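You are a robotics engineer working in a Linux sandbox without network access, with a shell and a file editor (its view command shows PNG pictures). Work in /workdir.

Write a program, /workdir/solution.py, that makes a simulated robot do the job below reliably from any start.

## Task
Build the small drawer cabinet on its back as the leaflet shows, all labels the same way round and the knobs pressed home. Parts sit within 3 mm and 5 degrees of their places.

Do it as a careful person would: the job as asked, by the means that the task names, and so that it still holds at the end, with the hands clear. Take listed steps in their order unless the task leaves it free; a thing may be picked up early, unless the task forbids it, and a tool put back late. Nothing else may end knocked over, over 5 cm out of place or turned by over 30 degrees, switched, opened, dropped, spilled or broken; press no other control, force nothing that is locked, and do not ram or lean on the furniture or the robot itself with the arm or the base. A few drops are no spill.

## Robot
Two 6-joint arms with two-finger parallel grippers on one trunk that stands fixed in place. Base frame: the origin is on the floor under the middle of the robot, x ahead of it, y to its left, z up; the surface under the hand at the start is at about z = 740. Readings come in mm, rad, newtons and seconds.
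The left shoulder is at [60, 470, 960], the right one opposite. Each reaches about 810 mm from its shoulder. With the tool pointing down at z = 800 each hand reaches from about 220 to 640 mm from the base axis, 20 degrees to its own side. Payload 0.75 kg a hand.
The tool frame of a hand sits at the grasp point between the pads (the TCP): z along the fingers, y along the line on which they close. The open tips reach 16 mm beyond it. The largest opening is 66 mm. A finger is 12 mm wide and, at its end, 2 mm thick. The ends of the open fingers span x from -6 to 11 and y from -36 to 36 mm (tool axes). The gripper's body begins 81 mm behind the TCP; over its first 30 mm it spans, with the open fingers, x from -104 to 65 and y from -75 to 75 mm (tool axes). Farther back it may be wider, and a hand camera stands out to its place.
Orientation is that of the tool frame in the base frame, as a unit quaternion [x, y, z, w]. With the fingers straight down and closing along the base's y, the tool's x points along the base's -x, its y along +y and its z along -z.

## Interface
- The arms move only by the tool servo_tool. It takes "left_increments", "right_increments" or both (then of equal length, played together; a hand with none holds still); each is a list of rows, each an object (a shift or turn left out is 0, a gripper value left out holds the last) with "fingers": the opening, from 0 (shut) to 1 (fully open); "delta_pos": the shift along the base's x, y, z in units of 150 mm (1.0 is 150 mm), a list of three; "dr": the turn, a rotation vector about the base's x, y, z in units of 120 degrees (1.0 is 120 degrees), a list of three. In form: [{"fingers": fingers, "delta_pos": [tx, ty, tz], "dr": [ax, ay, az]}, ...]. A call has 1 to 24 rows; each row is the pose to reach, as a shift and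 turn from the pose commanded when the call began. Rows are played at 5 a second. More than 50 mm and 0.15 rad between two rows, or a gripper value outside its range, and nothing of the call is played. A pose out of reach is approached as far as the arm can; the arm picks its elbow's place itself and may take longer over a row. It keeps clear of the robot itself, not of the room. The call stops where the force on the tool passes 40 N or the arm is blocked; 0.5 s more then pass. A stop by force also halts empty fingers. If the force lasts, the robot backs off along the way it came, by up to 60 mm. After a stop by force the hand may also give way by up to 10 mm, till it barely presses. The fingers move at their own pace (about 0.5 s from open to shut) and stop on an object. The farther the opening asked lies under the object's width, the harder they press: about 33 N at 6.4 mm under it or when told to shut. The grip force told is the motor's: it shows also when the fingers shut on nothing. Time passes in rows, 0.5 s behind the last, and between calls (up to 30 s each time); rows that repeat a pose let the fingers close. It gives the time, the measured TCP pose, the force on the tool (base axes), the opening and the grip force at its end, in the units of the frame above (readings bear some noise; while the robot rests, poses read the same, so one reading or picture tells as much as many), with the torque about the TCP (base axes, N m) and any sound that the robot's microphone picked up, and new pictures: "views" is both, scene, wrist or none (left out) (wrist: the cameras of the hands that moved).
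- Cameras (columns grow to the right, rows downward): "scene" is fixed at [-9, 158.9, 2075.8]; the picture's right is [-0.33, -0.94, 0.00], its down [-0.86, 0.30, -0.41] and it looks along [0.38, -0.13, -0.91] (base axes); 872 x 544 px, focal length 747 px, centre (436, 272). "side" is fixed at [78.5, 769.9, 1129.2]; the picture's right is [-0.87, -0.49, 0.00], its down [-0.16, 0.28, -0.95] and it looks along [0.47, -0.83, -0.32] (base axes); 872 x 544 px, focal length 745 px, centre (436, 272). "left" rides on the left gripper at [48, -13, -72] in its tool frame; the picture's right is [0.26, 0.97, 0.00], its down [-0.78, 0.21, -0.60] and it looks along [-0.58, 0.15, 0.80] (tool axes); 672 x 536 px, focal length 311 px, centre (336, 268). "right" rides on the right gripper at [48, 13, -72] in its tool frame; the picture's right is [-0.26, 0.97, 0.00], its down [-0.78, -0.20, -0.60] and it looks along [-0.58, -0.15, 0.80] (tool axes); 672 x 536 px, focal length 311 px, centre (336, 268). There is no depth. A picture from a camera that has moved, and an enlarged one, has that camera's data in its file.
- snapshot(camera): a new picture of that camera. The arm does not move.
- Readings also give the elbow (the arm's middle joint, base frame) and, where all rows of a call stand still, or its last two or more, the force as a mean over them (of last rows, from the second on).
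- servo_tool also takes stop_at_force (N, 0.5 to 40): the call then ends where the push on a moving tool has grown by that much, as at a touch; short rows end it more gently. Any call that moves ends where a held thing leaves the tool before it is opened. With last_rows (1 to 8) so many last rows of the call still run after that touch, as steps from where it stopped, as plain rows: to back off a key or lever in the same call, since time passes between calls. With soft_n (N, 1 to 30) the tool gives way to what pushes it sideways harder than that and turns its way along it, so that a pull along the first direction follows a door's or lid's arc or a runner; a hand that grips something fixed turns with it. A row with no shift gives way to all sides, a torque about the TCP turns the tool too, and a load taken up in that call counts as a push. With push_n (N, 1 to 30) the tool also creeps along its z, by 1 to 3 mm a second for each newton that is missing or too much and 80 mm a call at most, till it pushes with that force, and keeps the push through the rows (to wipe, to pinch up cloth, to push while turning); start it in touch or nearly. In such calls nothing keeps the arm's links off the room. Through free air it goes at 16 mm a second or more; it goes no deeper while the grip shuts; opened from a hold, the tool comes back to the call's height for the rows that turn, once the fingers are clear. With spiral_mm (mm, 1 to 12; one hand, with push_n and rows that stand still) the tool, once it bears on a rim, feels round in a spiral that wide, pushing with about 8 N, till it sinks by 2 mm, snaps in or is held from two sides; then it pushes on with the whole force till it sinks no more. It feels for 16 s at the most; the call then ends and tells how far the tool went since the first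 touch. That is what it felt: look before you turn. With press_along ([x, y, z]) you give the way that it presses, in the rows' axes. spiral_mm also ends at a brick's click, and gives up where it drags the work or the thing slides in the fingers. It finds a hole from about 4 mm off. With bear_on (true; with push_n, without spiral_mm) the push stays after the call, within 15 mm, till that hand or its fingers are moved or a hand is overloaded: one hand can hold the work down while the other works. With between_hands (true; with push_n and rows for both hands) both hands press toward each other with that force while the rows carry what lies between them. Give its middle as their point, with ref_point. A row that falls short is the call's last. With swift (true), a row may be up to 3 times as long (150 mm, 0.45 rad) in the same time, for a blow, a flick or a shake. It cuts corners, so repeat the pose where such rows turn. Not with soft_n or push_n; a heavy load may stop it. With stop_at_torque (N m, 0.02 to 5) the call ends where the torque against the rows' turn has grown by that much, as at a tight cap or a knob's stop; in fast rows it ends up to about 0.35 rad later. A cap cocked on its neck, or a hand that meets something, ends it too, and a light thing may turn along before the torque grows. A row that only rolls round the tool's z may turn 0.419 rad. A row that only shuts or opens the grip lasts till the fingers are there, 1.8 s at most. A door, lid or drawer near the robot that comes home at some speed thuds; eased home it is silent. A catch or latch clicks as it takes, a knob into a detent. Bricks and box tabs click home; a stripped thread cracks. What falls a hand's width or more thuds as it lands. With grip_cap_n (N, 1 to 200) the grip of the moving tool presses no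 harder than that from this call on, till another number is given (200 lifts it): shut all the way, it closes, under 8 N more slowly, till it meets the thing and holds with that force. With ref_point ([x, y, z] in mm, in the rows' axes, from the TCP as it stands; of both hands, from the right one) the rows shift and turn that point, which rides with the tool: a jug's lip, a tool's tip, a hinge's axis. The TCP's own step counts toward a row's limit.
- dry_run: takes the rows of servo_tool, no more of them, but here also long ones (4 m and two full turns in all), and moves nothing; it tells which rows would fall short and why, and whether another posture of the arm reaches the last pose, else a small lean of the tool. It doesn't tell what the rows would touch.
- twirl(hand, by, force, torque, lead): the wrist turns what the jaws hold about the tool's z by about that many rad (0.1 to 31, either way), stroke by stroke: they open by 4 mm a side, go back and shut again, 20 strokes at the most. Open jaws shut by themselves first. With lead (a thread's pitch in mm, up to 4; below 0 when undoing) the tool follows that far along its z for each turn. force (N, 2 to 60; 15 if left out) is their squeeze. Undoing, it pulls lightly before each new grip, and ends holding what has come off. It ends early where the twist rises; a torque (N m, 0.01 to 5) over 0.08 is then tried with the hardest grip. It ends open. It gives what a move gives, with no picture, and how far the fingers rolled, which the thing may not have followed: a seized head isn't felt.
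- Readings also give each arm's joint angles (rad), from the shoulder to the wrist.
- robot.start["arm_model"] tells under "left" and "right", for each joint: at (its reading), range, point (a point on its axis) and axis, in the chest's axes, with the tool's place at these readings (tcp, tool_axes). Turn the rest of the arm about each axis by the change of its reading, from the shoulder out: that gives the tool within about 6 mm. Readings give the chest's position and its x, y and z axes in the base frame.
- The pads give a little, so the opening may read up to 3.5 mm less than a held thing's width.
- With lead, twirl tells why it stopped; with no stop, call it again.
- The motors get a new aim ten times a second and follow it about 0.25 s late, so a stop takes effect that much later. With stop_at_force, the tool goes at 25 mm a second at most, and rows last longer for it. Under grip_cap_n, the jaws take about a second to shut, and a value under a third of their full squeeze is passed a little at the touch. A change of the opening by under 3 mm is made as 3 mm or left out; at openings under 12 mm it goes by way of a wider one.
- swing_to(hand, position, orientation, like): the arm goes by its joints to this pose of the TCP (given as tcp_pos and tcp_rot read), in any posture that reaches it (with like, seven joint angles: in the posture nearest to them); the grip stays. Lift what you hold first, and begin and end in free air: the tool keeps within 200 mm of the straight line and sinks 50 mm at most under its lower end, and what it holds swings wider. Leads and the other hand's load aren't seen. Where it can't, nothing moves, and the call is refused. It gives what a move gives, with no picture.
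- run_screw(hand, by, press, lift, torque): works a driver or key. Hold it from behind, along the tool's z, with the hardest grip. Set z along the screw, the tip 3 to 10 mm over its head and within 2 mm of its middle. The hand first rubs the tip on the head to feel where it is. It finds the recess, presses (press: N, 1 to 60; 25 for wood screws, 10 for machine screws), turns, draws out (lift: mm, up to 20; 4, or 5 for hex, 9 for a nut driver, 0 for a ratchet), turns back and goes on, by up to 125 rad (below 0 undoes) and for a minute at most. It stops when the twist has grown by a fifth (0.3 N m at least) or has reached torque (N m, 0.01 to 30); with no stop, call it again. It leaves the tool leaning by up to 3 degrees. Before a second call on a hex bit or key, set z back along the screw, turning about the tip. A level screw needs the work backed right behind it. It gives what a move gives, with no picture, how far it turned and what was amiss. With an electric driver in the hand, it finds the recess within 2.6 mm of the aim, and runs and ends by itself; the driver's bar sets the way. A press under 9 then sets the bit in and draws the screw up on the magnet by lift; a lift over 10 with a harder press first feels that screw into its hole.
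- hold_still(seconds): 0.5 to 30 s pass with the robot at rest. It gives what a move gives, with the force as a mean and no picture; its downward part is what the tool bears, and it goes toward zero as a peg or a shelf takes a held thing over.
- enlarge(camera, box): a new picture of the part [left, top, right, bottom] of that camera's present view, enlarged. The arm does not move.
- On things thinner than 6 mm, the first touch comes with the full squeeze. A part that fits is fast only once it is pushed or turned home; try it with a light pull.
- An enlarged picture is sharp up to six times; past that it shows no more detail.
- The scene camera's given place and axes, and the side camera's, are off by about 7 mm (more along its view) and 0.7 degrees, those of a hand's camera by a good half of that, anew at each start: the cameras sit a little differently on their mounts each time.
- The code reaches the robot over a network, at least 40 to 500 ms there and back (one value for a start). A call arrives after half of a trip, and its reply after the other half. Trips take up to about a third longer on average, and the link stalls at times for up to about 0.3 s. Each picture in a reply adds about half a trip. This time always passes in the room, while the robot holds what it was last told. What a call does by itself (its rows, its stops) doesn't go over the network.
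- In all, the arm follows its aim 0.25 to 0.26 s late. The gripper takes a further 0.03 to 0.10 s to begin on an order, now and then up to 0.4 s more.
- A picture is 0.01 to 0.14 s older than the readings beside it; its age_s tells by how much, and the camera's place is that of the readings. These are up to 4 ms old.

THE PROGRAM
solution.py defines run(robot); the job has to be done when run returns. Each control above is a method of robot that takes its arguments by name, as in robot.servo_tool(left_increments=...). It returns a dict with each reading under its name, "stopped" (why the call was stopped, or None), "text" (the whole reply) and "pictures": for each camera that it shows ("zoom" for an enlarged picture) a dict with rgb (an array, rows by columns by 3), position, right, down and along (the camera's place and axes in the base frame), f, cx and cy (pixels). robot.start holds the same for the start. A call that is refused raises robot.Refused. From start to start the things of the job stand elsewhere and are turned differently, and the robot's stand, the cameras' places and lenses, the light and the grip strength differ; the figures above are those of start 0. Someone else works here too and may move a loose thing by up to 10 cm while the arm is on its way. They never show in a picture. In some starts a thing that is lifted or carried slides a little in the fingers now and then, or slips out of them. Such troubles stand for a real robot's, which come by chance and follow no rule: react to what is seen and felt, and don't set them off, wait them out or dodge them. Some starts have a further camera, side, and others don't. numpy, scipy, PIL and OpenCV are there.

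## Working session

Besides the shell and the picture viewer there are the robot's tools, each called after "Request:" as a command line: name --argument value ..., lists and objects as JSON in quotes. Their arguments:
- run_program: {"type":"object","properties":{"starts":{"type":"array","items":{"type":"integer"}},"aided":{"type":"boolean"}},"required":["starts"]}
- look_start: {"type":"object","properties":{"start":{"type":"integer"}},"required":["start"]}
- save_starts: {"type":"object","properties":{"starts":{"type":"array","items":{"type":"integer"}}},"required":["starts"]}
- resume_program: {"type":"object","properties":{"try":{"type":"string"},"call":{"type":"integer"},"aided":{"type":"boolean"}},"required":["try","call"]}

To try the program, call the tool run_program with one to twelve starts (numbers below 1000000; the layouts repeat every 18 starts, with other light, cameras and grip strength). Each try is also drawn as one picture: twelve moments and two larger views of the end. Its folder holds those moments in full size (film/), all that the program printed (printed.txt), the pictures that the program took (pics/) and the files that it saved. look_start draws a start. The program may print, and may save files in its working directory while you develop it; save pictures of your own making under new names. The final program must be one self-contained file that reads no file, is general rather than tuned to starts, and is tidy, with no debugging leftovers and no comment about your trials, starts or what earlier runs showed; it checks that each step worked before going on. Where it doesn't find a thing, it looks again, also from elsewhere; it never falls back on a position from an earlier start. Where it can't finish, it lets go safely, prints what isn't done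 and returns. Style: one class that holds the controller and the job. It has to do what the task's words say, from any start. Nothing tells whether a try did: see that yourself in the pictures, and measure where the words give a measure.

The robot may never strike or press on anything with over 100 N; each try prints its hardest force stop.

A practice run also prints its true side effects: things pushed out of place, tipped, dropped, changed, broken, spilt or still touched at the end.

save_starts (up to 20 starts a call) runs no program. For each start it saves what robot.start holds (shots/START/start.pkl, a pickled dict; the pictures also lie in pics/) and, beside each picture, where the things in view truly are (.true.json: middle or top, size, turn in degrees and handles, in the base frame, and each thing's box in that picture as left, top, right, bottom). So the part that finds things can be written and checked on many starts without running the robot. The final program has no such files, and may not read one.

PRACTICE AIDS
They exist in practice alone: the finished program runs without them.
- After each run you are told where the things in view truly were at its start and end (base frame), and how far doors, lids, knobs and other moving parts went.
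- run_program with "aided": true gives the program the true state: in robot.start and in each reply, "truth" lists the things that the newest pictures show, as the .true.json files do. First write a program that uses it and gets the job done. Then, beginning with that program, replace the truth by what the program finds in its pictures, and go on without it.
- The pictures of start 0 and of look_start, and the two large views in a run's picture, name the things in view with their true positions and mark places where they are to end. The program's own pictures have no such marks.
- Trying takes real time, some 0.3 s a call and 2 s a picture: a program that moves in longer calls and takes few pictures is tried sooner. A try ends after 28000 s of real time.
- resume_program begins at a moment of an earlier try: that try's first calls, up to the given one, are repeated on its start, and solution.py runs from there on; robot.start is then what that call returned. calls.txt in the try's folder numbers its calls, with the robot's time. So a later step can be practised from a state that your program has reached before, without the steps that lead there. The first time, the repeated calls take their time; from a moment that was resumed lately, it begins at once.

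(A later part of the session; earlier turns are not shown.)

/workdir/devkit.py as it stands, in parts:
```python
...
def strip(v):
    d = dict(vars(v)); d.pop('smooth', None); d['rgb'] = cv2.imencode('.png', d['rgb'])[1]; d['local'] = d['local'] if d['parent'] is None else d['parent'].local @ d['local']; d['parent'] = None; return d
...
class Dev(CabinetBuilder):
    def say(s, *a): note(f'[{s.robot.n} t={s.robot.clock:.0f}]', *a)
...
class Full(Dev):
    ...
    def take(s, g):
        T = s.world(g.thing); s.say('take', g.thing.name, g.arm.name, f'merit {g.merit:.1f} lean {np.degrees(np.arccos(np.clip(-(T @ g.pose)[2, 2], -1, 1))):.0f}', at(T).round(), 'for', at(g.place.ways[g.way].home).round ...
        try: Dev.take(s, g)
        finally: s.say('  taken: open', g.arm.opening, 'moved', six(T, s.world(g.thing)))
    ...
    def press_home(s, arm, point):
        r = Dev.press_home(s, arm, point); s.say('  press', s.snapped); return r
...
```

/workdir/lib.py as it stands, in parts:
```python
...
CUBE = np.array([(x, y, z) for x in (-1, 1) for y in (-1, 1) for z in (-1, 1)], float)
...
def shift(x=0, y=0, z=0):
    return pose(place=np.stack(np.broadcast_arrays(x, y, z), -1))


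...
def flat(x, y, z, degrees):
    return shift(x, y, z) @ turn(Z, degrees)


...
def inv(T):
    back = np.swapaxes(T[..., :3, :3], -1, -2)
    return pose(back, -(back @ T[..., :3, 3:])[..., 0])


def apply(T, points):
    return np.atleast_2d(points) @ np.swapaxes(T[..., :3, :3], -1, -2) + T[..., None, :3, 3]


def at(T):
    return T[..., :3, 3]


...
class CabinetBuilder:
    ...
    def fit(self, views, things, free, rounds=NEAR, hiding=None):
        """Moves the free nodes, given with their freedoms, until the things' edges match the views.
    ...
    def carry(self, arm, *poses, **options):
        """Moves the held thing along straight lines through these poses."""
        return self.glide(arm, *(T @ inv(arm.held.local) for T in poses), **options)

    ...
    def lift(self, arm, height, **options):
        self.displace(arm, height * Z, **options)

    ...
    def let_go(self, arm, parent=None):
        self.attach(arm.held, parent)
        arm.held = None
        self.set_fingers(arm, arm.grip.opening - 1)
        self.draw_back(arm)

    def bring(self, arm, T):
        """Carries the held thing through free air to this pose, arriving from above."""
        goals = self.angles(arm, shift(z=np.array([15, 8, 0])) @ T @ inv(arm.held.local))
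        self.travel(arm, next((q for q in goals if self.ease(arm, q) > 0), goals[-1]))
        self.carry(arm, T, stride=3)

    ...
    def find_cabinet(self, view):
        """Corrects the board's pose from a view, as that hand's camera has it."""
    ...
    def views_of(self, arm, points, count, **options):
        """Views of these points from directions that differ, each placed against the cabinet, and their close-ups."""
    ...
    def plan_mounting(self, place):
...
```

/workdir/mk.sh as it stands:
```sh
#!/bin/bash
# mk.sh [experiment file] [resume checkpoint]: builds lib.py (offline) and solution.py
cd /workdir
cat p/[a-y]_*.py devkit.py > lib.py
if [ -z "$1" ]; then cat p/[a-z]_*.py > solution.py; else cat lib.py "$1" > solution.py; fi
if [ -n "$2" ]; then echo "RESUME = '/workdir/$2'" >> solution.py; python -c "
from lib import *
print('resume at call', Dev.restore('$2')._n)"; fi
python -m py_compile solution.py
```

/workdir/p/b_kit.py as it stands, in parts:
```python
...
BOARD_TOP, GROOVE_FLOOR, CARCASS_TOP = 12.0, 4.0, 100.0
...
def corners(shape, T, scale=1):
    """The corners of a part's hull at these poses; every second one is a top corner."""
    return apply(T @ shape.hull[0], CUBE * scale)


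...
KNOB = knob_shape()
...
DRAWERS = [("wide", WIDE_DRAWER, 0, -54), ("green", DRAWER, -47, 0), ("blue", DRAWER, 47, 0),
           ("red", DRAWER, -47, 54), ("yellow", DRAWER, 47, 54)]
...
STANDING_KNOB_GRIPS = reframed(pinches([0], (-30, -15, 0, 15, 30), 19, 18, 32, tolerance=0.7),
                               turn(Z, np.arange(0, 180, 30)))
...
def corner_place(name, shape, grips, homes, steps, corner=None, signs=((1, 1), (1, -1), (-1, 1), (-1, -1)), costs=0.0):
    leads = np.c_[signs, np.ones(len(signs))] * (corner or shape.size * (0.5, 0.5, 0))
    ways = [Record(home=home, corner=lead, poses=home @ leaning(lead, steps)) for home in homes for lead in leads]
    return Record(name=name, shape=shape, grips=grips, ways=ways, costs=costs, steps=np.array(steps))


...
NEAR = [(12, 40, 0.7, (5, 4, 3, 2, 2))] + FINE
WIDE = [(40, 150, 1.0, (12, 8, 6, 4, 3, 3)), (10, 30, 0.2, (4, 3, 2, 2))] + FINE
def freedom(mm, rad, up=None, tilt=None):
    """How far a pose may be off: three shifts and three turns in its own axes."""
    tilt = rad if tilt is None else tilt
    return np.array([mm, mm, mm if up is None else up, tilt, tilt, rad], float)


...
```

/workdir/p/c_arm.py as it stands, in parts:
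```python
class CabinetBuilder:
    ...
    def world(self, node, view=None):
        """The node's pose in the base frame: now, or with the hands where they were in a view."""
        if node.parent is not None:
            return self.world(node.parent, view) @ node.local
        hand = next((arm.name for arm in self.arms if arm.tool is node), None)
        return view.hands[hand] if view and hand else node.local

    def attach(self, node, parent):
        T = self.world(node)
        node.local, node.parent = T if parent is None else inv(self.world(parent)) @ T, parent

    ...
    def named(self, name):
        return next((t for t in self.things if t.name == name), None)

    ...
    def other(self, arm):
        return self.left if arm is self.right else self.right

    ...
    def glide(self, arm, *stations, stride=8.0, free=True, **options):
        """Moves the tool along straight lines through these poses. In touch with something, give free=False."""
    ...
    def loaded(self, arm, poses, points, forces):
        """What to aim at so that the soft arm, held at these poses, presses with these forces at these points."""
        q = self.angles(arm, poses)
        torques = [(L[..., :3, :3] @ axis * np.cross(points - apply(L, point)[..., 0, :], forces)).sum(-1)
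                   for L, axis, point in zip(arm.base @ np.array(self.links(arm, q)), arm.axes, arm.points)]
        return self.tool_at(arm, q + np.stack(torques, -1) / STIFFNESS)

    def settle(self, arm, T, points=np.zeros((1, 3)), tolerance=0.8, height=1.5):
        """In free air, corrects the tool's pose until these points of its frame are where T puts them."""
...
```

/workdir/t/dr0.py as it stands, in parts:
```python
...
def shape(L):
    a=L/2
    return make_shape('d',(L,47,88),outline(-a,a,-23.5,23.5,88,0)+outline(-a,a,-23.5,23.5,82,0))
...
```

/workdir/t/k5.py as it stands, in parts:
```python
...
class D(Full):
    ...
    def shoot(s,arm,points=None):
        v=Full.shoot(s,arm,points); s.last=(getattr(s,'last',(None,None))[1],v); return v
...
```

```bash
cd /workdir && cat p/a_geom.py p/e_find.py; cat x/e17.py
```

```text
"""Builds the small drawer cabinet on its back with two arms and their hand cameras.

Lengths are in mm. A pose is a 4 x 4 matrix, and a box is the matrix that maps the cube
[-1, 1]^3 onto it. Most helpers take whole stacks of them.
"""
from types import SimpleNamespace as Record

import cv2
import numpy as np
from scipy.optimize import least_squares, linear_sum_assignment
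from scipy.spatial.transform import Rotation

X, Y, Z = np.eye(3)
CUBE = np.array([(x, y, z) for x in (-1, 1) for y in (-1, 1) for z in (-1, 1)], float)


# ---------------------------------------------------------------------------- geometry

def pose(axes=np.eye(3), place=np.zeros(3)):
    T = np.zeros(np.broadcast_shapes(np.shape(axes)[:-2], np.shape(place)[:-1]) + (4, 4))
    T[..., :3, :3], T[..., :3, 3], T[..., 3, 3] = axes, place, 1
    return T


def spin(vector):
    vector = np.asarray(vector, float)
    return Rotation.from_rotvec(vector.reshape(-1, 3)).as_matrix().reshape(vector.shape + (3,))


def unspin(axes):
    return Rotation.from_matrix(axes.reshape(-1, 3, 3)).as_rotvec().reshape(axes.shape[:-1])


def shift(x=0, y=0, z=0):
    return pose(place=np.stack(np.broadcast_arrays(x, y, z), -1))


def turn(axis, degrees):
    return pose(spin(np.radians(degrees)[..., None] * axis))


def flat(x, y, z, degrees):
    return shift(x, y, z) @ turn(Z, degrees)


def twist(six):
    return pose(spin(six[..., 3:]), six[..., :3])


def untwist(T):
    return np.concatenate([T[..., :3, 3], unspin(T[..., :3, :3])], -1)


def inv(T):
    back = np.swapaxes(T[..., :3, :3], -1, -2)
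    return pose(back, -(back @ T[..., :3, 3:])[..., 0])


def apply(T, points):
    return np.atleast_2d(points) @ np.swapaxes(T[..., :3, :3], -1, -2) + T[..., None, :3, 3]


def at(T):
    return T[..., :3, 3]


def heading(vector):
    return np.degrees(np.arctan2(vector[..., 1], vector[..., 0]))


def wrap(degrees, period=360):
    return (degrees + period / 2) % period - period / 2


def norm(vector):
    return np.linalg.norm(vector, axis=-1)


def grid(*ranges):
    return [a.ravel() for a in np.meshgrid(*ranges, indexing="ij")]


def between(A, B, share):
    """The poses at these shares of the straight way from A to B."""
    share = np.asarray(share, float)[..., None]
    return pose(A[:3, :3] @ spin(share * unspin(A[:3, :3].T @ B[:3, :3])), at(A) + share * (at(B) - at(A)))


def boxes(*spans):
    """Boxes from rows of x0, x1, y0, y1, z0, z1."""
    spans = np.reshape(spans, (-1, 3, 2)).astype(float)
    return pose(np.eye(3) * np.ptp(spans, axis=2)[:, None] / 2, spans.mean(2))


def grown(some, margin):
    some = some.copy()
    some[..., :3, :3] *= 1 + margin / np.linalg.norm(some[..., :3, :3], axis=-2, keepdims=True)
    return some


def gap(movers, others, far=40.0):
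    """For each stack of boxes in movers, its least distance from the others (separating axes)."""
    if len(movers) > 250:
        return np.concatenate([gap(movers[k:k + 250], others, far) for k in range(0, len(movers), 250)])
    out = np.full(len(movers), far)
    a, b = np.linalg.norm(movers[..., :3, :3], axis=-2), np.linalg.norm(others[:, :3, :3], axis=-2)
    axes = others[:, :3, :3] / b[:, None]
    offsets = np.einsum("pnmi,mij->pnmj", at(movers)[:, :, None] - at(others), axes, optimize=True)
    p, n, m = np.nonzero(norm(np.maximum(abs(offsets) - b, 0)) - norm(a)[..., None] < far)
    a, b, t = a[p, n], b[m], offsets[p, n, m]
    R = np.swapaxes(axes[m], 1, 2) @ (movers[p, n, :3, :3] / a[:, None])
    S, i, j = abs(R), [1, 2, 0], [2, 0, 1]
    faces = abs(t) - b - (S * a[:, None]).sum(2)
    own_faces = abs((R * t[..., None]).sum(1)) - a - (S * b[..., None]).sum(1)
    crossed = (abs(t[:, j, None] * R[:, i] - t[:, i, None] * R[:, j]) - 0.05
               - b[:, i, None] * S[:, j] - b[:, j, None] * S[:, i]
               - a[:, None, i] * S[..., j] - a[:, None, j] * S[..., i]) / np.sqrt(np.maximum(1 - R * R, 1e-6))
    np.minimum.at(out, p, np.hstack([faces, own_faces, crossed.reshape(-1, 9)]).max(1))
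    return out


def hidden(eye, points, screens):
    """Which points lie in or behind any of the boxes, seen from the eye."""
    back = np.linalg.inv(screens)
    origin = apply(back, eye[None]).astype(np.float32)
    rays = ((points - eye) @ np.swapaxes(back[:, :3, :3], 1, 2) + 1e-9).astype(np.float32)
    middle, half = -origin / rays, 1 / abs(rays)
    enter, leave = (middle - half).max(2), (middle + half).min(2)
    return ((enter < leave) & (enter > 0) & (enter < 1)).any(0)


    # ------------------------------------------------------------------------ calibration

    def search_board(self, view):
        """Poses at which the board may lie in this view, best first."""
        pairs = [((x, s * 92, 12), (x, s * 107, 12)) for x in range(-80, 81, 16) for s in (-1, 1)]
        for y, s in zip(*grid(range(-80, 81, 20), (-1, 1))):
            pairs += [((s * 106, y, 12), (s * 119, y, 12)), ((s * 84, y, 12), (s * GROOVE_X, y, 12))]
        pairs, images = np.array(pairs, float), [self.brightness(view, 2.5)]
        x, y, angle = grid(range(250, 680, 8), range(-280, 220, 8), range(0, 180, 6))
        found = self.peaks(lambda poses: self.contrast([view], images, poses, pairs),
                           flat(x, y, TABLE, angle), freedom(6, 0.04, 8), 4)
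        return [T for T, _ in found]

    @staticmethod
    def weights(information):
        spread = 0.25 * np.linalg.inv(information) + np.diag(freedom(0.3, 0.0012) ** 2)
        return np.linalg.inv(np.linalg.cholesky(spread))

    def sight_fingertips(self, arm, views):
        """Measures the camera's pose against the open fingers, the only things that stay dark in all views."""
        view = self.node(arm.mount, lens=arm.lens, rgb=views[0].rgb, screens=np.zeros((0, 4, 4)),
                         smooth=np.percentile([v.smooth for v in views], 80, axis=0).astype(np.float32))
        tips = self.node(np.eye(4), shape=FINGERTIPS)
        information = self.fit([view], [tips], [(view, freedom(4, 0.008, 8))], WIDE)
        if tips.match > 0.6:
            arm.tips_sighting = Record(seen=view.local, weights=self.weights(information))
            if self.solve_calibration() is None:
                arm.tips_sighting = None

    def sight_board(self, arm, view, guesses, rounds):
        """Measures the camera's pose against the board, as one more fact for the calibration."""
        best, kept = None, self.board.local
        for T in guesses:
            self.board.local = T
            camera = view.local
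            information = self.fit([view], [self.board], [(view, freedom(8, 0.03))], rounds)
            if self.board.match > 0.6 and self.board.shown > 150 and (best is None or self.board.match > best[0]):
                best = self.board.match, T, inv(T) @ view.local, information
            view.local = camera
        self.board.local = kept
        if best is None:
            return False
        _, T, seen, information = best
        if not self.sightings:
            self.board.local = flat(*at(T)[:2], TABLE, heading(T[:3, 0]))
        elif T[:3, 0] @ kept[:3, 0] < 0:
            seen = turn(Z, 180) @ seen
        self.sightings.append(Record(arm=arm, told=view.told, seen=seen, weights=self.weights(information)))
        if self.solve_calibration() is None:
            self.sightings.pop()
            return False
        return True

    def solve_calibration(self):
        """Finds each arm's joint offsets, camera mount and base, and the board, from all sightings."""
        sigma = np.tile(np.r_[OFFSET_SPREAD, freedom(2.5, 0.005, 5), freedom(2, 0.004, 3, 0.006)], 2)
        board = self.board.local

        def unpack(x, arm):
            offsets, mount, base = (x[3:] * sigma).reshape(2, 3, 6)[int(arm is self.right)]
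            about = pose(place=arm.shoulder)
            return offsets, arm.told_mount @ twist(mount), about @ twist(base) @ inv(about)

        def misfit(x):
            out = [x[3:]]
            for arm in self.arms:
                own = [s for s in self.sightings if s.arm is arm]
                if own:
                    offsets, mount, base = unpack(x, arm)
                    cameras = base @ self.forward(arm, np.array([s.told for s in own]) + offsets) @ mount
                    seen = board @ flat(x[0], x[1], 0, x[2]) @ np.array([s.seen for s in own])
                    out += [s.weights @ e for s, e in zip(own, untwist(inv(seen) @ cameras))]
                    if arm.tips_sighting:
                        out.append(arm.tips_sighting.weights @ untwist(inv(arm.tips_sighting.seen) @ mount))
            return np.concatenate(out)

        x = least_squares(misfit, np.zeros(39), max_nfev=30).x
        if abs(misfit(x)).max() > 6:
            return None
        self.board.local = board @ flat(x[0], x[1], 0, x[2])
        for arm in self.arms:
            told, aim = arm.q - arm.offsets, arm.aim - arm.offsets
            arm.offsets, arm.mount, arm.base = unpack(x, arm)
            arm.q, arm.aim = told + arm.offsets, aim + arm.offsets
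            arm.tool.local = self.tool_at(arm, arm.q)
        return misfit(x)

    def calibrate(self):
        """The arms are degrees off their readings: each looks at the board from many postures."""
        self.board = self.add_thing("board", BOARD, flat(450, -40, TABLE, 0))
        for arm in self.arms:
            self.park(self.other(arm))
            tried, seen = [], 0
            while seen < 8 and len(tried) < 16:
                points = apply(self.board.local @ shift(z=1), BOARD.points[::8])
                if tried:
                    def cost(qs, cameras):
                        return -3 * norm((qs[:, None] - np.array(tried)) * (2, 1.5, 1, 1, 1, 0.5)).min(1)
                    view = self.look(arm, points, elevations=(45, 60, 75, 88), distances=(220, 270, 330),
                                     cost=cost, share=0.6)
                else:
                    view = self.look(arm, points, elevations=(65, 75), distances=(330,), share=0.6)
                tried.append(arm.q)
                if view and (seen and self.sight_board(arm, view, [self.board.local], WIDE)
                             or self.sight_board(arm, view, self.search_board(view), WIDE)):
                    seen += 1
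                    self.album.append(view)
            if seen < 4:
                raise Setback(f"the {arm.name} camera does not find the board")
            self.sight_fingertips(arm, [view for view in self.album if view.arm is arm])
        for view in self.album:
            q = view.told + view.arm.offsets
            view.local = self.tool_at(view.arm, q) @ view.arm.mount
            view.screens[:len(view.screens) // 2] = grown(np.delete(self.arm_boxes(view.arm, q, FULL_OPENING), -4, 0), 1.0)
        for arm in self.arms:
            self.learn_table_colour(arm, [view for view in self.album if view.arm is arm])

    # ------------------------------------------------------------------------ finding things

    def look_round(self, arm, spots, views, extent=(90, 90, 50)):
        """Adds views of these patches of the table, each from a place not used yet."""
        self.park(self.other(arm))
        for x, y in spots:
            centre = np.array([x, y, TABLE + extent[2]])

            def cost(qs, cameras):
                near = sum(np.maximum(1 - norm(at(cameras) - at(view.local)) / 130, 0) for view in views)
                ways = (at(cameras) - centre) / norm(at(cameras) - centre)[:, None]
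                return 0.3 * abs(qs - arm.q).sum(1) + 3 * near - 2 * ways[:, 2]
            patch = centre + np.transpose(grid((-1, 0, 1), (-1, 0, 1), 0)) * extent
            view = self.look(arm, patch, elevations=(50, 62, 75, 88), distances=(260, 310), cost=cost, share=0.65)
            views += [view] if view else []
        return views

    def find_rack(self, views):
        """Finds the rack by the bright top edges of its panels, and tells the panels apart by their marks."""
        pairs = [((x, y, 98), (x, y + s * 11, 98)) for x, y, s in zip(*grid(range(-80, 81, 20), RACK_SLOTS, (-1, 1)))]
        pairs += [((s * 83, y, 98), (s * 103, y, 98)) for y in RACK_SLOTS for s in (-1, 1)] * 2
        pairs, images = np.array(pairs, float), [self.brightness(view, 2.0) for view in views]
        x, y, angle = grid(range(330, 620, 12), range(80, 420, 5), range(-40, 41, 4))
        found = self.peaks(lambda poses: self.contrast(views, images, poses, pairs),
                           flat(x, y, TABLE, angle), freedom(4, 0.03, 4, 0.001), 3)
        images, wanted = [self.brightness(view, 0.3) for view in views], [SIDE] * 2 + [PLAIN] * 3 + [SLOTTED, UPRIGHT]
        for T, _ in found:
            rack = self.node(T)
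            slots = [self.node(shift(y=y, z=RACK_FLOOR), rack, shape=PLAIN) for y in RACK_SLOTS]
            self.fit(views, slots, [(rack, freedom(8, 0.02, 3, 0.005))] + [(v, freedom(1, 0.003)) for v in views[1:]])
            table = []
            for slot in slots:
                options = {}
                for shape, angle in (PLAIN, 0), (SLOTTED, 0), (UPRIGHT, 0), (SIDE, 0), (SIDE, 180):
                    panel = self.node(self.world(slot) @ turn(Z, angle), shape=shape)
                    self.fit(views, [panel], [(panel, np.array([3, 0.7, 0.7, 0.01, 0.002, 0.005]))],
                             hiding=self.things + [s for s in slots if s is not slot])
                    panel.score = 2 * panel.match + self.contrast(views, images, panel.local[None], shape.marks)[0]
                    options.setdefault(shape.kind, []).append(panel)
                table.append([max(options[shape.kind], key=lambda p: p.score) for shape in wanted])
            rows, columns = linear_sum_assignment([[-panel.score for panel in row] for row in table])
            panels = [table[r][c] for r, c in zip(rows, columns)]
            if min(panel.match for panel in panels) > 0.6:
                self.rack = self.add_thing("rack", RACK, rack.local)
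                for panel in panels:
                    self.add_thing(panel.shape.kind, panel.shape, panel.local)
                return True
        return False

    def learn_table_colour(self, arm, views):
        """Round the board, the table is the least red of what the camera sees."""
        around = apply(self.board.local, BOARD.points[:200] * (1.12, 1.12, 0))
        hues = np.concatenate([self.lookup(view, self.hues(view), np.eye(4)[None], around)[0]
                               [~hidden(at(view.local), around, view.screens)] for view in views])
        hues = hues[np.isfinite(hues).all(1) & hues.any(1)]
        arm.table_hue = np.median(hues[hues[:, 0] < np.percentile(hues[:, 0], 15) + 0.1], 0)

    @staticmethod
    def rim_pairs(half_x, half_y, inset, outset):
        """Pairs of points just inside and outside the edges of a level rectangle."""
        pairs = []
        for (along, a), (across, b) in ((X, half_x), (Y, half_y)), ((Y, half_y), (X, half_x)):
            for k, s in zip(*grid(np.linspace(-a, a, 4 * int(a ** 0.35) + 3)[1::2], (-1, 1))):
                pairs.append((k * along + s * max(b - inset, 0) * across, k * along + s * (b + outset) * across))
        return np.array(pairs)

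    def try_drawer(self, shape, T, views, paint, table, others):
        """Fits a drawer to the views from this pose on, and scores how well its edges and colours agree."""
        trial = self.node(T, shape=shape, score=0.0)
        self.fit(views, [trial], [(trial, freedom(4, 0.04))], hiding=others)
        hits = shown = 0
        for view, painted, bare in zip(views, paint, table):
            own = self.node(trial.local, shape=shape)
            self.fit([view], [own], [(own, freedom(1.5, 0.005))], FINE, others)
            hits, shown = hits + own.match * own.shown, shown + own.shown
            for points, image in (shape.painted, 2 * painted - 1), (shape.bare, -painted - bare):
                seen = ~hidden(at(view.local), apply(own.local, points), own.local @ shape.solid)
                trial.score += 2 * np.nansum(self.lookup(view, image, own.local[None], points)[0, seen])
        trial.match, trial.shown, trial.score = hits / max(shown, 1), shown, trial.score + hits - 0.55 * shown
        return trial

    def find_drawer(self, shape, colour, views, area):
        """Finds the face of the coloured front that is on top, then the way of lying that agrees best."""
        a, others = shape.size[0] / 2, self.things
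        veiled = [t for t in others if t.shape.kind in ("drawer", "rack")]
        paint, table = (self.tinted(views, name, veiled) for name in (colour, "table"))
        xs, ys, found = np.arange(area[0], area[1], 5.0), np.arange(area[2], area[3], 5.0), []
        for half_x, half_y, height, faces in [
                (a, 23.5, 88, [shift(z=88)]),
                (a, 3, 47, [shift(0, s * 23.5, 85) @ turn(X, -90 * s) for s in (-1, 1)]),
                (3, 23.5, 2 * a, [shift(s * a, 0, 85) @ turn(Y, 90 * s) for s in (-1, 1)])]:
            faces = [face @ turn(Z, angle) for face in faces for angle in (0, 180)]
            z, x, y = grid(TABLE + height + np.array([0, TRAY_TOP]), xs, ys)
            votes = self.share(views, paint, np.c_[x, y, z])
            for leaflet in self.loose("leaflet"):
                behind, aside, _ = apply(inv(leaflet.local), np.c_[x, y, z]).T
                votes[(behind > -15) & (abs(aside) < 260)] = 0
            votes = cv2.blur(votes.reshape(-1, len(ys)), (5, 5))
            poses = shift(x, y, z)[np.argsort(-votes, None)[:800], None] @ turn(Z, np.arange(0, 180, 10))
            pairs = self.rim_pairs(half_x, half_y, 5, 9)
            peaks = self.peaks(lambda some: self.contrast(views, paint, some, pairs), poses.reshape(-1, 4, 4),
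                               freedom(7, 0.06, 4), 3)
            found += [(score, T, faces) for T, score in peaks]
        top = max(score for score, _, _ in found)
        trials = [(self.try_drawer(shape, T @ inv(face), views, paint, table, others), face, faces)
                  for score, T, faces in sorted(found, key=lambda f: -f[0])[:4] for face in faces if score >= 0.6 * top]
        if not trials:
            return None
        best, face, faces = max(trials, key=lambda t: t[0].score)
        best, second, *_ = sorted((self.try_drawer(shape, best.local @ face @ inv(f), views, paint, table, others)
                                   for f in faces), key=lambda t: -t.score)
        best.lead = best.score - second.score
        return best

    def find_tray(self, views):
        images = self.tinted(views, "tray", self.things, 2.0)
        pairs = self.rim_pairs(150, 125, 8, 10) + TRAY_TOP * Z
        x, y, angle = grid(range(360, 620, 10), range(-440, -200, 10), range(-15, 16, 5))
        (T, _), = self.peaks(lambda poses: self.contrast(views, images, poses, pairs), flat(x, y, TABLE, angle),
                             freedom(6, 0.03, 0.01, 1e-5), 1)
        tray = self.node(T, shape=TRAY)
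        self.fit(views, [tray], [(tray, freedom(5, 0.02, 0.5, 0.001))])
        return tray

    def find_leaflet(self, views):
        images = self.tinted(views, "paper", self.things, 2.0)
        pairs = [((0, y, 8), (0, y, -10)) for y in range(-200, 201, 25)]
        pairs += [((0, s * 202, z), (0, s * 222, z)) for z in range(10, 200, 20) for s in (-1, 1)]
        pairs = apply(turn(Y, 30), np.reshape(pairs, (-1, 3)))
        x, y, angle = grid(range(520, 800, 8), range(-160, 200, 10), range(-24, 25, 4))
        (T, _), = self.peaks(lambda poses: self.contrast(views, images, poses, pairs.reshape(-1, 2, 3)),
                             flat(x, y, TABLE, angle), freedom(6, 0.03, 0.01, 1e-5), 1)
        leaflet = self.node(T @ turn(Y, 30), shape=LEAFLET)
        self.fit(views, [leaflet], [(leaflet, freedom(4, 0.01))])
        return leaflet

    def find_table_edge(self, views):
        """The x of the table's front edge."""
        xs, ys = np.arange(130.0, 400, 4), np.arange(-300.0, 300, 20)
        images = self.tinted(views, "table", self.things)
        shares = self.share(views, images, np.transpose(grid(xs, ys, TABLE))).reshape(len(xs), -1).mean(1)
        return xs[np.convolve(shares, np.repeat([1, -1], 5), "valid").argmax() + 5] - 2

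    def floor(self, places):
        """The height of what a thing would rest on at these places."""
        on_tray = (abs(apply(inv(self.tray.local), places)[:, :2]) < TRAY.size[:2] / 2).all(1)
        return TABLE + TRAY_TOP * on_tray

    def paleness(self, view, knob=None):
        """An image in which bare wood stands out from the table and the tray; known things but this knob are veiled."""
        hues = self.hues(view) - view.arm.table_hue
        covers = [self.world(t, view) @ t.shape.hull for t in self.things if t.shape is not TRAY and t is not knob]
        return self.veiled(view, hues[..., 2] + 2 * np.minimum(hues[..., 0], 0.3), np.concatenate([view.screens] + covers))

    def knob_likeness(self, view, image, centre):
        """A function that tells for poses near this place how well a knob's outline agrees with the image, or None."""
        across, eye = np.transpose(grid(np.arange(-21, 22, 1.2), np.arange(-21, 22, 1.2))), at(view.local)
        across = across[norm(across) < 21]
        points = centre + across @ np.linalg.svd((centre - eye)[None])[2][1:]
        values = self.lookup(view, image, np.eye(4)[None], points)[0]
        shown = np.isfinite(values)
        if shown[norm(across) < 12].mean() < 0.9 or shown.mean() < 0.65:
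            return None
        rays, values = points[shown] - eye, values[shown] - values[shown].mean()
        low, high, radius = KNOB_SLICES.T.astype(np.float32)[..., None, None]

        def likeness(poses):
            x, y, z = np.moveaxis(apply(inv(poses), eye), -1, 0).astype(np.float32)
            a, b, c = np.moveaxis(rays @ poses[:, :3, :3], -1, 0).astype(np.float32)
            level = a * a + b * b + 1e-3
            nearest = z - c * (x * a + y * b) / level
            beyond = np.maximum(np.maximum(low - nearest, nearest - high), 0)
            away = np.sqrt((x * b - y * a) ** 2 / level + beyond ** 2 * (level / (c * c + 1e-3)))
            mask = np.clip((radius - away)[4 * int(poses[0, 2, 2] > 0.99):].max(0) / 1.2 + 0.5, 0, 1)
            return mask @ values / (norm(mask - mask.mean(1, keepdims=True)) * np.hypot(norm(values), 2.5) + 1e-6)
        return likeness

    def fit_knob(self, views, images, place, standing):
        """A knob's pose near this place, from the view that shows it best from above, and its likeness in up to three."""
        rest = shift(z=TRAY_TOP - 6) if standing else shift(z=self.floor(place[None])[0] - TABLE) @ KNOB_LYING
        centre = np.r_[place[:2], TABLE + apply(rest, 16 * Z)[0, 2]]
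        ways, fits = np.array([at(view.local) - centre for view in views]), []
        x, y, angle = grid(range(-6, 7, 3), range(-6, 7, 3), [0] if standing else range(0, 360, 30))
        for k in np.argsort(norm(ways) ** 4 / ways[:, 2] ** 3):
            likeness = len(fits) < 3 and self.knob_likeness(views[k], images[k], centre)
            if likeness:
                guesses = fits[0][0] @ shift(x, y)[angle == 0] if fits else flat(place[0] + x, place[1] + y, TABLE, angle)
                fits.append(self.peaks(lambda poses: likeness(poses @ rest), guesses,
                                       freedom(2, 0 if standing else 0.2, 0, 0), 1 if standing or fits else 2, count=40)[0])
        if not fits:
            return np.eye(4), 0.0
        return fits[0][0] @ rest, sum(score for _, score in fits) / (len(fits) + 0.1 * (len(views) > len(fits) == 1))

    def find_standing_knobs(self, views):
        images = [self.paleness(view) for view in views]
        found = [self.fit_knob(views, images, hole, True) for hole in apply(self.tray.local, TRAY_HOLES)]
        return [T for T, likeness in found if likeness > 0.5]

    def find_lying_knobs(self, views, area):
        """Poses at which knobs seem to lie, likeliest first."""
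        images = [self.paleness(view) for view in views]
        places = np.transpose(grid(np.arange(area[0], area[1], 4.0), np.arange(area[2], area[3], 4.0), TABLE + 12))
        ways, votes, shown = apply(turn(Z, np.arange(0, 360, 45)), X)[:, 0], 0, 0
        for view, image in zip(views, images):
            values = np.vstack([self.lookup(view, image, pose(place=some), np.vstack([3 * ways[::2], 21 * ways]))
                                for some in np.array_split(places, len(places) // 30000 + 1)])
            rise = values[:, :4].min(1) - np.sort(np.nan_to_num(values[:, 4:], nan=0), 1)[:, -3]
            votes, shown = votes + np.clip(np.nan_to_num(rise), 0, 0.6), shown + np.isfinite(rise)
        votes, found = votes / (shown + 0.7), []
        while len(found) < 8 and votes.max() > 0.15:
            place = places[votes.argmax()]
            found.append(self.fit_knob(views, images, place, False))
            votes[norm(places[:, :2] - place[:2]) < 28] = 0
        return [T for T, likeness in sorted(found, key=lambda f: -f[1]) if likeness > 0.55]
def truth_knob(d, p, name):
    ks=[np.array(t['centre']) for t in d.robot.truth if 'knob' in t['name']]
    dr=[np.array(t['centre']) for t in d.robot.truth if t['name'].startswith(name)]
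    k=min(ks,key=lambda c:norm(c-p))
    return (k-dr[0]-50*Z) if norm(k-p)<40 and dr else None
PEG=Record(size=np.array([5.2,5.2,6]))
STEPS=np.array([(17,17,-1.4,-1.4,18,0,0,0),(17,17,-1.4,-1.4,4,0,0,0.7),(17,17,0,0,3.3,0.7,0.7,0.7),(6,6,0,0,3.5,0.6,0.6,0.8),(0,0,0,0,3,0.3,0.3,1),(0,0,0,0,0,0,0,1.5)])
def experiment(d):
    R=d.right; d.HOOK=True
    for n,old in enumerate(HOLES):
        homes=[w.home for w in old.ways]
        place=Record(**{**vars(old),'ways':[Record(home=h,signs=s,poses=h@leaning(PEG,s,STEPS)) for h in homes for s in ((1,1),(-1,1),(1,-1),(-1,-1))]})
        plan=d.plan_mounting(place); d.take(plan); arm=plan.arm; d.lift(arm,60)
        way=place.ways[plan.way]; knob, drawer = arm.held, next(t for t in d.things if t.name == place.drawer)
        tk=lambda: truth_knob(d,at(hole),drawer.name)
        for k in range(4 if n<3 else 1):
            d.bring(arm, shift(z=6)@d.board.local @ way.poses[0])
            view = d.shoot(arm); d.find_cabinet(view)
            close_up = d.shoot(arm, apply(d.world(drawer), CUBE * (30, 30, 10) + 92 * Z))
            d.fit([view, close_up], [drawer], [(drawer, freedom(1.5, 0.005, 0.5, 0.002))], FINE)
            hole = pose((d.board.local @ way.home)[:3, :3], apply(d.world(drawer), 82 * Z)[0])
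            off=(0,1.2,1.2,0)[k]*apply(turn(Z,d.random.uniform(0,360)),X)[0]
            poses=pose(place=off)@hole@inv(way.home)@way.poses
            corner=np.r_[2.6*np.array(way.signs),0]
            forces=STEPS[:,5:]*(*way.signs,-1)@hole[:3,:3].T
            aims=d.loaded(arm,poses@inv(knob.local),apply(poses,corner)[:,0],forces)
            T=shift(z=-5)@poses[0]; d.carry(arm,T,stride=2); d.settle(arm,T@inv(knob.local),at(knob.local)[None],0.6,2.5)
            out=[]
            for aim in aims[1:]:
                d.glide(arm,aim,stride=2,free=False); out.append(f"{(apply(inv(hole)@d.world(knob),corner)[0]-corner).round(1)}")
            d.say(n,k,'signs',way.signs,'off',(off@hole[:3,:3]).round(1),*out,'true',tk())
            T=d.world(knob); out=[]
            for f in X,-X,Y,-Y:
                d.glide(arm,d.loaded(arm,T@inv(knob.local),at(T),hole[:3,:3]@(1.0*f-0.7*Z)),stride=3,free=False); out.append(f"{at(inv(T)@d.world(knob)).round(1)}")
            d.say('    wiggle',*out,'true',tk(),'tilt',six(hole,d.world(knob))[3:])
            d.glide(arm,T@inv(knob.local),stride=3,free=False)
            if k<3 and n<3: d.lift(arm,25,stride=2,free=False)
        d.push(arm,at(T),5,T@inv(knob.local)); d.say('    push',at(inv(hole)@d.world(knob)).round(1),tk())
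        d.glide(arm,arm.tool.local,stride=3,free=False)
        d.let_go(arm,drawer); knob.local=shift(z=84); d.say('    free',tk())
        # press
        top=apply(hole,26*Z)[0]
        yaw,az,lean=grid(range(0,360,20),range(0,360,45),(0,5,10,15,20,30))
        tools=flat(*top,az)@turn(Y,lean)@turn(Z,yaw)@turn(X,180)@shift(-2.5,0,-TIP)
        qs=d.angles(arm,tools); bend=abs(d.angles(arm,d.loaded(arm,tools,top,-5*Z))-qs).sum(1)*5
        cost=np.where(d.ease(arm,qs)>0.15,lean/50+bend+0.05*abs(qs-arm.q).sum(1),np.inf)
        T=tools[cost.argmin()]; d.say('    press lean',lean[cost.argmin()],'bend',bend[cost.argmin()].round(2))
        arm.fingers=0; d.travel(arm,d.angles(arm,shift(z=25)@T))
        d.glide(arm,shift(z=7)@T,stride=3); d.settle(arm,shift(z=7)@T,TIP*Z[None],0.8,2.5)
        d.snapped=False; out=[]
        for force in 2,8,13,18,22,26,30:
            d.push(arm,top,force,T); out.append(f"{force}:{(apply(arm.tool.local,(2.5,0,TIP))[0]-top).round(1)}{'*' if d.snapped else ''}")
            if d.snapped: break
        d.glide(arm,T,stride=5,free=False); d.lift(arm,40); arm.fingers=FULL_OPENING
        d.say('    pressed',*out,'true',tk())
```

```bash
cd /workdir && cat t/k4.py; cat runs/042_start14/log.txt | cut -c1-260 | head -90
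```

```text
import sys; sys.path.insert(0,'/workdir')
from lib import *
def knob_outline(eye, rims):
    ways, edges = apply(turn(Z, np.arange(0, 361, 8)), X)[:, 0], []
    for k, (radius, z, rounding) in enumerate(rims):
        ring = (radius - rounding) * ways + z * Z
        normals = np.cross(ring - eye, np.cross(Z, ways)) * np.sign(eye[2] - z)
        points = ring + rounding * normals / norm(normals)[:, None]
        shown = np.all([norm((eye + (points - eye) * (eye[2] - h) / (eye[2] - points[:, 2:]))[:, :2]) > r + 0.7 for r, h, _ in rims[k + 1:]] + [np.ones(len(ways),bool)], 0)
        edges += [(a, b, NO_SIDE) for a, b, ok in zip(points, points[1:], shown) if ok]
    return make_shape("knob", KNOB.size, edges, [(-1,1,-1,1,18,19)])
d=Dev.restore('runs/040_start14/ck_0564.pkl'); d.things=[]
V=pickle.load(open('t/kviews.pkl','rb'))
def trial(rims,draw=False):
    ims=[]; ms=[]
    for n,v,T in V:
        if n in (594,611,628,681,700,771,791): continue
        v=unstrip(v); k=d.node(T,shape=knob_outline(apply(inv(T),at(v.local))[0],rims))
        d.fit([v],[k],[(k,freedom(1.5,0.03,0.7))],WIDE)
        ms.append(k.match)
        if draw:
            print(n,round(k.match,2),k.shown,six(T,k.local))
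            im=d.draw(v,[k]); c=d.project(v.lens,v.local,apply(T,12*Z))[0]; h=int(50*v.zoom)
            ims.append(cv2.resize(cv2.getRectSubPix(im,(2*h,2*h),tuple(map(float,c))),(380,380),interpolation=cv2.INTER_CUBIC))
    if draw: montage('v/k4.png',ims,4)
    return np.mean(ms)

best=np.array([3.7,0.3,6.2,6.3,15.3,22.3,1.2]); mk=lambda p:[(p[0],p[1],0.3),(p[2],p[3],0.3),(9,p[4],0.4),(9,p[5],p[6])]
sc=trial(mk(best)); rng=np.random.default_rng(1)
for k in range(70):
    p=best+rng.normal(size=7)*(0.1,0.1,0.15,0.2,0.4,0.4,0.3)*(rng.random(7)<0.5); v=trial(mk(p))
    if v>sc: best,sc=p,v
print(best,sc); trial(mk(best),True)
[564 t=1383] take knob right merit 2.2 lean 0 [ 329. -253.  746.] for [  0. -54.  94.]
[566 t=1389]   refit knob True 0.81 [0.1 0.3 0.  0.  0.  0. ]
[571 t=1398]   taken: open 16.4 moved [ 0.1  0.6 -0.2  0.1 -0.2  0.1]
[584 t=1426] 0 0 signs (-1, -1) off [0. 0. 0.] [0.7 1.  4.6] [-0.6 -0.5  4.1] [-2.8 -2.1  4.2] [-1.6 -1.4  1.8] [-0.7 -0.8  0.2] true [0. 0. 2.]
[588 t=1435]     wiggle [1.3 0.1 0.9] [-1.7  0.7  1.2] [0.2 2.4 1.9] [-0.5 -0.2  0.5] true [-2.  0.  1.] tilt [-0.1  0.1 -0.1]
[601 t=1463] 0 1 signs (-1, -1) off [-0.9 -0.8  0. ] [-0.1 -0.2  3.7] [-0.6 -0.7  3.2] [-3.2 -2.9  4.1] [-2.4 -2.4  1.8] [-0.9 -0.1  0.1] true [-1.  0.  2.]
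[605 t=1472]     wiggle [0.8 0.2 0.2] [-2.  -0.3  2.7] [-0.2  1.3  3.4] [-0.6 -1.3  2. ] true [-2.  0.  4.] tilt [ 0.4 -0.1 -0.6]
[618 t=1501] 0 2 signs (-1, -1) off [-1.1  0.5 -0. ] [-0.3  0.9  4.1] [-0.7  0.1  0.9] [-2.4 -2.   1.6] [-3.3 -2.2  2.2] [-1.5 -0.1 -0.1] true [0. 0. 2.]
[622 t=1510]     wiggle [ 1.7 -0.9  0.3] [-1.5 -0.6  0.6] [-0.3  1.6  2.3] [-0.7 -1.7  0.1] true [-1.  0.  2.] tilt [-0.4  0.2  0.4]
[634 t=1537] 0 3 signs (-1, -1) off [0. 0. 0.] [1.5 0.7 4.1] [-0.5 -0.7  1.1] [-2.  -2.8  1.6] [-1.8 -2.1  0.8] [-1.2 -0.3 -0.8] true [0. 0. 1.]
[638 t=1545]     wiggle [1.  0.4 0.8] [-1.2 -0.3  0.7] [0.5 1.2 2.2] [-0.  -1.5  0.3] true [-1.  0.  1.] tilt [0.1 0.2 0.3]
[640 t=1550]     push [-0.4  0.7 -1. ] [0. 0. 1.]
[643 t=1556]     free [0. 0. 1.]
[643 t=1556]     press lean 0 bend 0.09
[652 t=1571]     pressed 2:[-0.3 -0.4 -0.4] 8:[-0.1 -0.6 -0.5] 13:[-0.1 -0.9 -0.7] 18:[-0.4 -1.1 -1.7]* true [0. 0. 0.]
[652 t=1571] take knob right merit 2.0 lean 15 [ 333. -352.  746.] for [-47.   0.  94.]
[655 t=1578]   refit knob True 0.7 [-1.6 -1.6  0.   0.   0.   0. ]
[659 t=1585]   taken: open 16.4 moved [-1.9 -1.8 -0.3  0.   0.1 -0.1]
[671 t=1616] 1 0 signs (1, 1) off [0. 0. 0.] [-2.7 -0.9  6.2] [-1.1  1.   6. ] [-0.5  1.4  5.4] [-0.9  1.4  5.4] [-2.3  0.7  5.1] true [ 2. -2.  6.]
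[675 t=1625]     wiggle [ 1.5 -1.6  0.2] [-3.6  3.4  2.6] [-3.4  9.9  0.2] [  2.8 -10.1   1.9] true [-6.  4.  8.] tilt [-0.5  1.  -0.4]
[690 t=1657] 1 1 signs (1, 1) off [-0.1  1.2 -0. ] [-2.1  0.1  6. ] [-2.1  2.5  6.1] [-0.5  3.6  5.4] [-0.8  3.6  5.4] [-2.   3.   5.3] true [ 4. -3.  6.]
[694 t=1666]     wiggle [ 4.  -2.9  0.2] [-4.3  2.1  4.9] [-2.7 10.1 -0. ] [  2.2 -10.9   2.7] true [-4.  3.  8.] tilt [-1.5  0.7  0.2]
[707 t=1694] 1 2 signs (1, 1) off [-0.7 -1.   0. ] [-1.4 -2.   5.7] [-1.2 -1.8  5.8] [-0.5 -1.7  5. ] [-0.2 -1.5  2.3] [-0.9 -1.6  0.7] true [0. 0. 1.]
[711 t=1703]     wiggle [ 1.2 -0.6  0.2] [-1.7 -0.3  1.3] [-0.3  1.   0.8] [-0.4 -2.4  1.5] true [-1.  0.  3.] tilt [-0.6  0.4 -0. ]
[723 t=1730] 1 3 signs (1, 1) off [0. 0. 0.] [-2.1 -1.9  4.9] [-0.7 -0.9  5.5] [0.4 0.4 5. ] [0.1 0.7 5.1] [-0.9  0.4  5. ] true [ 1. -3.  6.]
[727 t=1739]     wiggle [ 2.3 -1.8  0.2] [-2.1  2.1  2. ] [-2.5 10.2  0.9] [  3.  -10.9   2. ] true [-8.  3.  8.] tilt [-1.4  0.5  0.8]
[729 t=1744]     push [0.5 1.1 4.8] [ 1. -4.  6.]
[732 t=1750]     free [4. 9. 2.]
[732 t=1750]     press lean 0 bend 0.09
[743 t=1772]     pressed 2:[-0.4 -0.6 -2.8] 8:[ -3.4  -4.4 -16. ] 13:[ -4.1  -5.4 -20.2] 18:[ -4.   -5.4 -20.3] 22:[ -3.8  -5.4 -20.4] 26:[ -3.8  -5.5 -20.4] 30:[ -3.8  -5.4 -20.5] true [ 4. 11.  2.]
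[743 t=1772] take knob right merit 2.2 lean 0 [ 331. -302.  746.] for [47.  0. 94.]
[745 t=1776]   refit knob True 0.83 [-1.  -0.6  0.   0.   0.   0. ]
[750 t=1785]   taken: open 16.4 moved [-1.1 -1.4 -1.3 -0.2 -0.  -0.1]
[761 t=1810] 2 0 signs (-1, -1) off [0. 0. 0.] [0.  1.1 3.1] [-0.2 -0.3  3.1] [-1.2 -1.7  3.1] [-1.7 -1.2  3.5] [-1.3 -1.4  3.4] true [1. 1. 6.]
[765 t=1818]     wiggle [1.5 1.5 1.3] [-1.8 -0.6  0.6] [0.9 8.5 0.8] [ -1.4 -10.1   1.4] true [10. -5.  7.] tilt [-0.8  0.1 -0.7]
[781 t=1849] 2 1 signs (-1, -1) off [ 0.9 -0.8  0. ] [ 2.5 -0.   3.7] [ 1.3 -2.2  3.5] [-1.3 -4.9  3.9] [-0.3 -4.8  4.3] [ 0.5 -4.5  4.1] true [4. 0. 6.]
[785 t=1858]     wiggle [2.9 2.6 0.3] [-0.7  0.5  0.2] [0.8 9.7 0.6] [-1.9 -9.   1.3] true [11. -5.  7.] tilt [-1.  -0.2 -0.4]
[797 t=1884] 2 2 signs (-1, -1) off [ 0.9  0.8 -0. ] [1.5 1.2 2.6] [-0.4 -0.3  0.8] [-1.8 -1.9  1.2] [-1.2 -1.   1.5] [-1.5 -0.2 -0.3] true [0. 0. 1.]
[801 t=1892]     wiggle [1.3 0.9 0.3] [-1.2 -0.1  0.1] [-0.3  1.8  0.2] [ 0.2 -1.1  1.2] true [0. 0. 2.] tilt [-0.5  0.3  0. ]
[814 t=1920] 2 3 signs (-1, -1) off [0. 0. 0.] [1.8 1.  5.5] [-1.2 -4.   4.1] [-2.1 -5.6  4.4] [-1.3 -5.   4.8] [-0.  -5.2  4.5] true [ 4. -2.  6.]
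[818 t=1929]     wiggle [3.1 2.8 3.4] [-1.9 -0.1  1.7] [ 2.  10.4  1.8] [-0.7 -9.4  2.5] true [13. -6.  8.] tilt [-0.9 -0.2 -0.8]
[820 t=1933]     push [-0.8 -4.   4.6] [ 3. -2.  6.]
[823 t=1939]     free [-6. 16.  2.]
[823 t=1939]     press lean 0 bend 0.08
[835 t=1960]     pressed 2:[-1.2 -3.1 -4.9] 8:[-2.4 -3.8 -9.9] 13:[ -3.7  -5.9 -14.8] 18:[ -5.2  -8.4 -19.5] 22:[ -5.1  -8.4 -19.6] 26:[ -5.1  -8.5 -19.7] 30:[ -5.1  -8.5 -19.7] true [-6. 16.  2.]
[835 t=1960] take knob right merit 2.0 lean 15 [ 335. -403.  746.] for [-47.  54.  94.]
[838 t=1969]   refit knob True 0.72 [-1.7 -0.5  0.   0.   0.   0. ]
[841 t=1976]   taken: open 16.4 moved [-1.5 -1.4 -0.6  0.1  0.2 -0.1]
[855 t=2009] 3 0 signs (1, 1) off [0. 0. 0.] [-1.8 -1.3  4.2] [-0.3 -0.5  3.1] [0.6 0.6 2.8] [0.6 1.4 1.3] [-0.3  0.7  0.8] true None
[859 t=2018]     wiggle [ 1.7 -0.5  0.6] [-4.6 -0.7  5.7] [-4.2  6.9  4.7] [  0.9 -10.4   6. ] true None tilt [-0.7  0.7  0. ]
[861 t=2022]     push [-0.   1.2  0.6] None
[864 t=2029]     free None
[864 t=2029]     press lean 5 bend 0.12
[870 t=2041]     pressed 2:[ 0.3 -0.9  0.3] 8:[ 0.1 -0.9 -0.9]* true None
[870 t=2041] take knob right merit 2.0 lean 15 [ 337. -453.  746.] for [47. 54. 94.]
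[872 t=2046]   refit knob True 0.65 [-3.   2.2  0.   0.   0.   0. ]
[875 t=2052]   taken: open 16.4 moved [-3.2  2.3 -0.3 -0.   0.1  0.3]
[889 t=2085] 4 0 signs (-1, 1) off [0. 0. 0.] [ 1.  -1.9  4.1] [-3.7 -0.6  2.7] [-3.8  1.   1.9] [-2.9 -0.   1.9] [-2.9 -0.7  1.4] true None
[893 t=2094]     wiggle [ 2.6 -0.5  1.1] [-0.4 -0.5  2.4] [1.3 1.5 1.8] [ 0.3 -1.4  2.8] true None tilt [-0.4 -0.2 -0. ]
[895 t=2098]     push [-2.3 -0.8  0.5] None
[898 t=2104]     free None
[898 t=2104]     press lean 0 bend 0.09
[906 t=2119]     pressed 2:[-0.5 -0.8 -0.7] 8:[-0.  -0.6 -1. ] 13:[-0.3 -0.6 -1.2] 18:[-0.7 -1.1 -1.9]* true None
```

```bash
cd /workdir && cat > x/e18.py <<'EOF'
STEPS=[(17,17,-1.4,-1.4,14,0,0,0),(17,17,-1.4,-1.4,4,0,0,0.7),(17,17,0,0,3.3,0.7,0.7,0.7),(6,6,0,0,3.5,0.6,0.6,0.8),(0,0,0,0,3,0.3,0.3,1),(0,0,0,0,0,0,0,1.5)]
def experiment(d):
    R=d.right; d.HOOK=True; out=[]
    for n,(colour,_,x,y) in enumerate(DRAWERS):
        if n not in (0,1,4): continue
        place=corner_place("knob",KNOB,STANDING_KNOB_GRIPS,flat(x,y,BOARD_TOP+82,np.arange(0,360,30)),STEPS,(2.6,2.6,0)); place.drawer=colour+" drawer"
        plan=d.plan_mounting(place); d.take(plan); arm=plan.arm; d.lift(arm,60)
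        way=place.ways[plan.way]; knob, drawer = arm.held, d.named(place.drawer)
        d.bring(arm, d.board.local @ way.poses[0])
        view = d.shoot(arm); d.find_cabinet(view)
        pts=np.vstack([apply(d.world(drawer), CUBE * (28, 28, 0) + 88 * Z), corners(KNOB, d.world(knob))])
        close = d.shoot(arm, pts); d.attach(close,view)
        d.fit([view, close], [drawer], [(drawer, freedom(1.5, 0.005, 1.5, 0.003))], WIDE)
        peg=np.vstack([apply(d.world(knob),CUBE*(6,6,3)+3*Z), apply(d.world(drawer),CUBE*(12,12,0)+89*Z)])
        views, closes = d.views_of(d.other(arm), peg, 2, elevations=(15,22,30,40), distances=(150,190,240), share=0.6)
        d.say(n,'views',len(views),[ (at(v.local)-peg.mean(0)).round() for v in views], 'own',(at(view.local)-peg.mean(0)).round())
        for v,c in zip(views,closes): d.fit([v,c],[drawer],[(v,freedom(1.5,0.004))],NEAR); d.say('  drawer',drawer.match)
        rec=dict(n=n,own=[strip(view),strip(close)],views=[strip(v) for v in views],closes=[strip(v) for v in closes],knob=knob.local,drawer=d.world(drawer),shape=drawer.shape.size[0],truth=d.robot.truth,steps=[])
        board=d.world(drawer)@inv(drawer.home)
        poses=board@way.poses; corner=way.corner
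        forces=place.steps[:,5:]*(*np.sign(corner[:2]),-1)@(board@way.home)[:3,:3].T
        aims=d.loaded(arm,poses@inv(knob.local),apply(poses,corner)[:,0],forces)
        T=shift(z=-3)@poses[0]; d.carry(arm,T,stride=2); d.settle(arm,T@inv(knob.local),at(knob.local)[None],0.6,2.5)
        for aim in aims[1:]:
            d.glide(arm,aim,stride=2,free=False)
            d.say('   ',(apply(inv(board@way.home)@d.world(knob),corner)[0]-corner).round(1))
            c=d.shoot(d.other(arm),peg); c.local=views[-1].local; rec['steps'].append(strip(c))
        out.append(rec); pickle.dump(out,open('kv.pkl','wb'))
        d.let_go(arm,d.board); knob.local=knob.home=inv(d.board.local)@board@way.home
        d.snapped=False; d.press_home(arm,apply(d.world(knob),24*Z)[0])
EOF
./mk.sh x/e18.py runs/040_start14/ck_0564.pkl
```

```text
resume at call 564
```

Request:
resume_program --try "040_start14" --call 564 --aided true

```text
start 14: the program ran to its end; ended at 1620 s after 126 calls; force stops 0; side effects: none; picture: runs/044_start14/film.png
truly, at the start (base frame, mm): grooved back board middle [521.0, -64.0, 746.0], turned 84.0 degrees; housed side panel middle [499.0, 298.0, 796.0], turned -1.0 degrees; housed side panel middle [497.0, 154.0, 796.0], turned -1.0 degrees; slotted panel middle [498.0, 190.0, 792.0], turned -1.0 degrees; short upright middle [499.0, 262.0, 792.0], turned -1.0 degrees; plain panel middle [500.0, 334.0, 792.0], turned -1.0 degrees; plain panel middle [498.0, 226.0, 792.0], turned -1.0 degrees; plain panel middle [497.0, 118.0, 792.0], turned -1.0 degrees; red drawer box middle [691.0, -333.0, 763.0], turned 134.0 degrees; yellow drawer box middle [427.0, -266.0, 796.0], turned -178.0 degrees; green drawer box middle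 [430.0, -351.0, 796.0], turned 2.0 degrees; blue drawer box middle [560.0, -273.0, 796.0], turned 108.0 degrees; wide drawer box middle [473.0, -437.0, 796.0], turned 15.0 degrees; wooden knob middle [334.0, -254.0, 758.0], turned 92.0 degrees; wooden knob middle [336.0, -304.0, 758.0], turned 92.0 degrees; wooden knob middle [338.0, -354.0, 758.0], turned 92.0 degrees
truly, at the end (base frame, mm): grooved back board middle [332.0, -14.0, 746.0], turned 69.0 degrees; housed side panel middle [366.0, 75.0, 792.0], turned 159.0 degrees; housed side panel middle [298.0, -104.0, 792.0], turned -21.0 degrees; slotted panel middle [357.0, -24.0, 796.0], turned -111.0 degrees; short upright middle [357.0, -24.0, 796.0], turned -21.0 degrees; plain panel middle [256.0, 14.0, 796.0], turned 69.0 degrees; plain panel middle [307.0, -5.0, 796.0], turned 69.0 degrees; plain panel middle [408.0, -43.0, 796.0], turned -111.0 degrees; red drawer box middle [399.0, 10.0, 796.0], turned -111.0 degrees; yellow drawer box middle [366.0, -77.0, 796.0], turned -111.0 degrees; green drawer box middle [349.0, 29.0, 796.0], turned -111.0 degrees; blue drawer box middle [315.0, -59.0, 796.0], turned -111.0 degrees; wide drawer box middle [281.0, 5.0, 796.0], turned -111.0 degrees; wooden knob middle [281.0, 5.0, 846.0], turned 42.0 degrees; wooden knob middle [349.0, 29.0, 846.0], turned -46.0 degrees; wooden knob middle [350.0, -66.0, 847.0], turned -7.0 degrees
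done 12 of 17; calls 690 cpu 10
```

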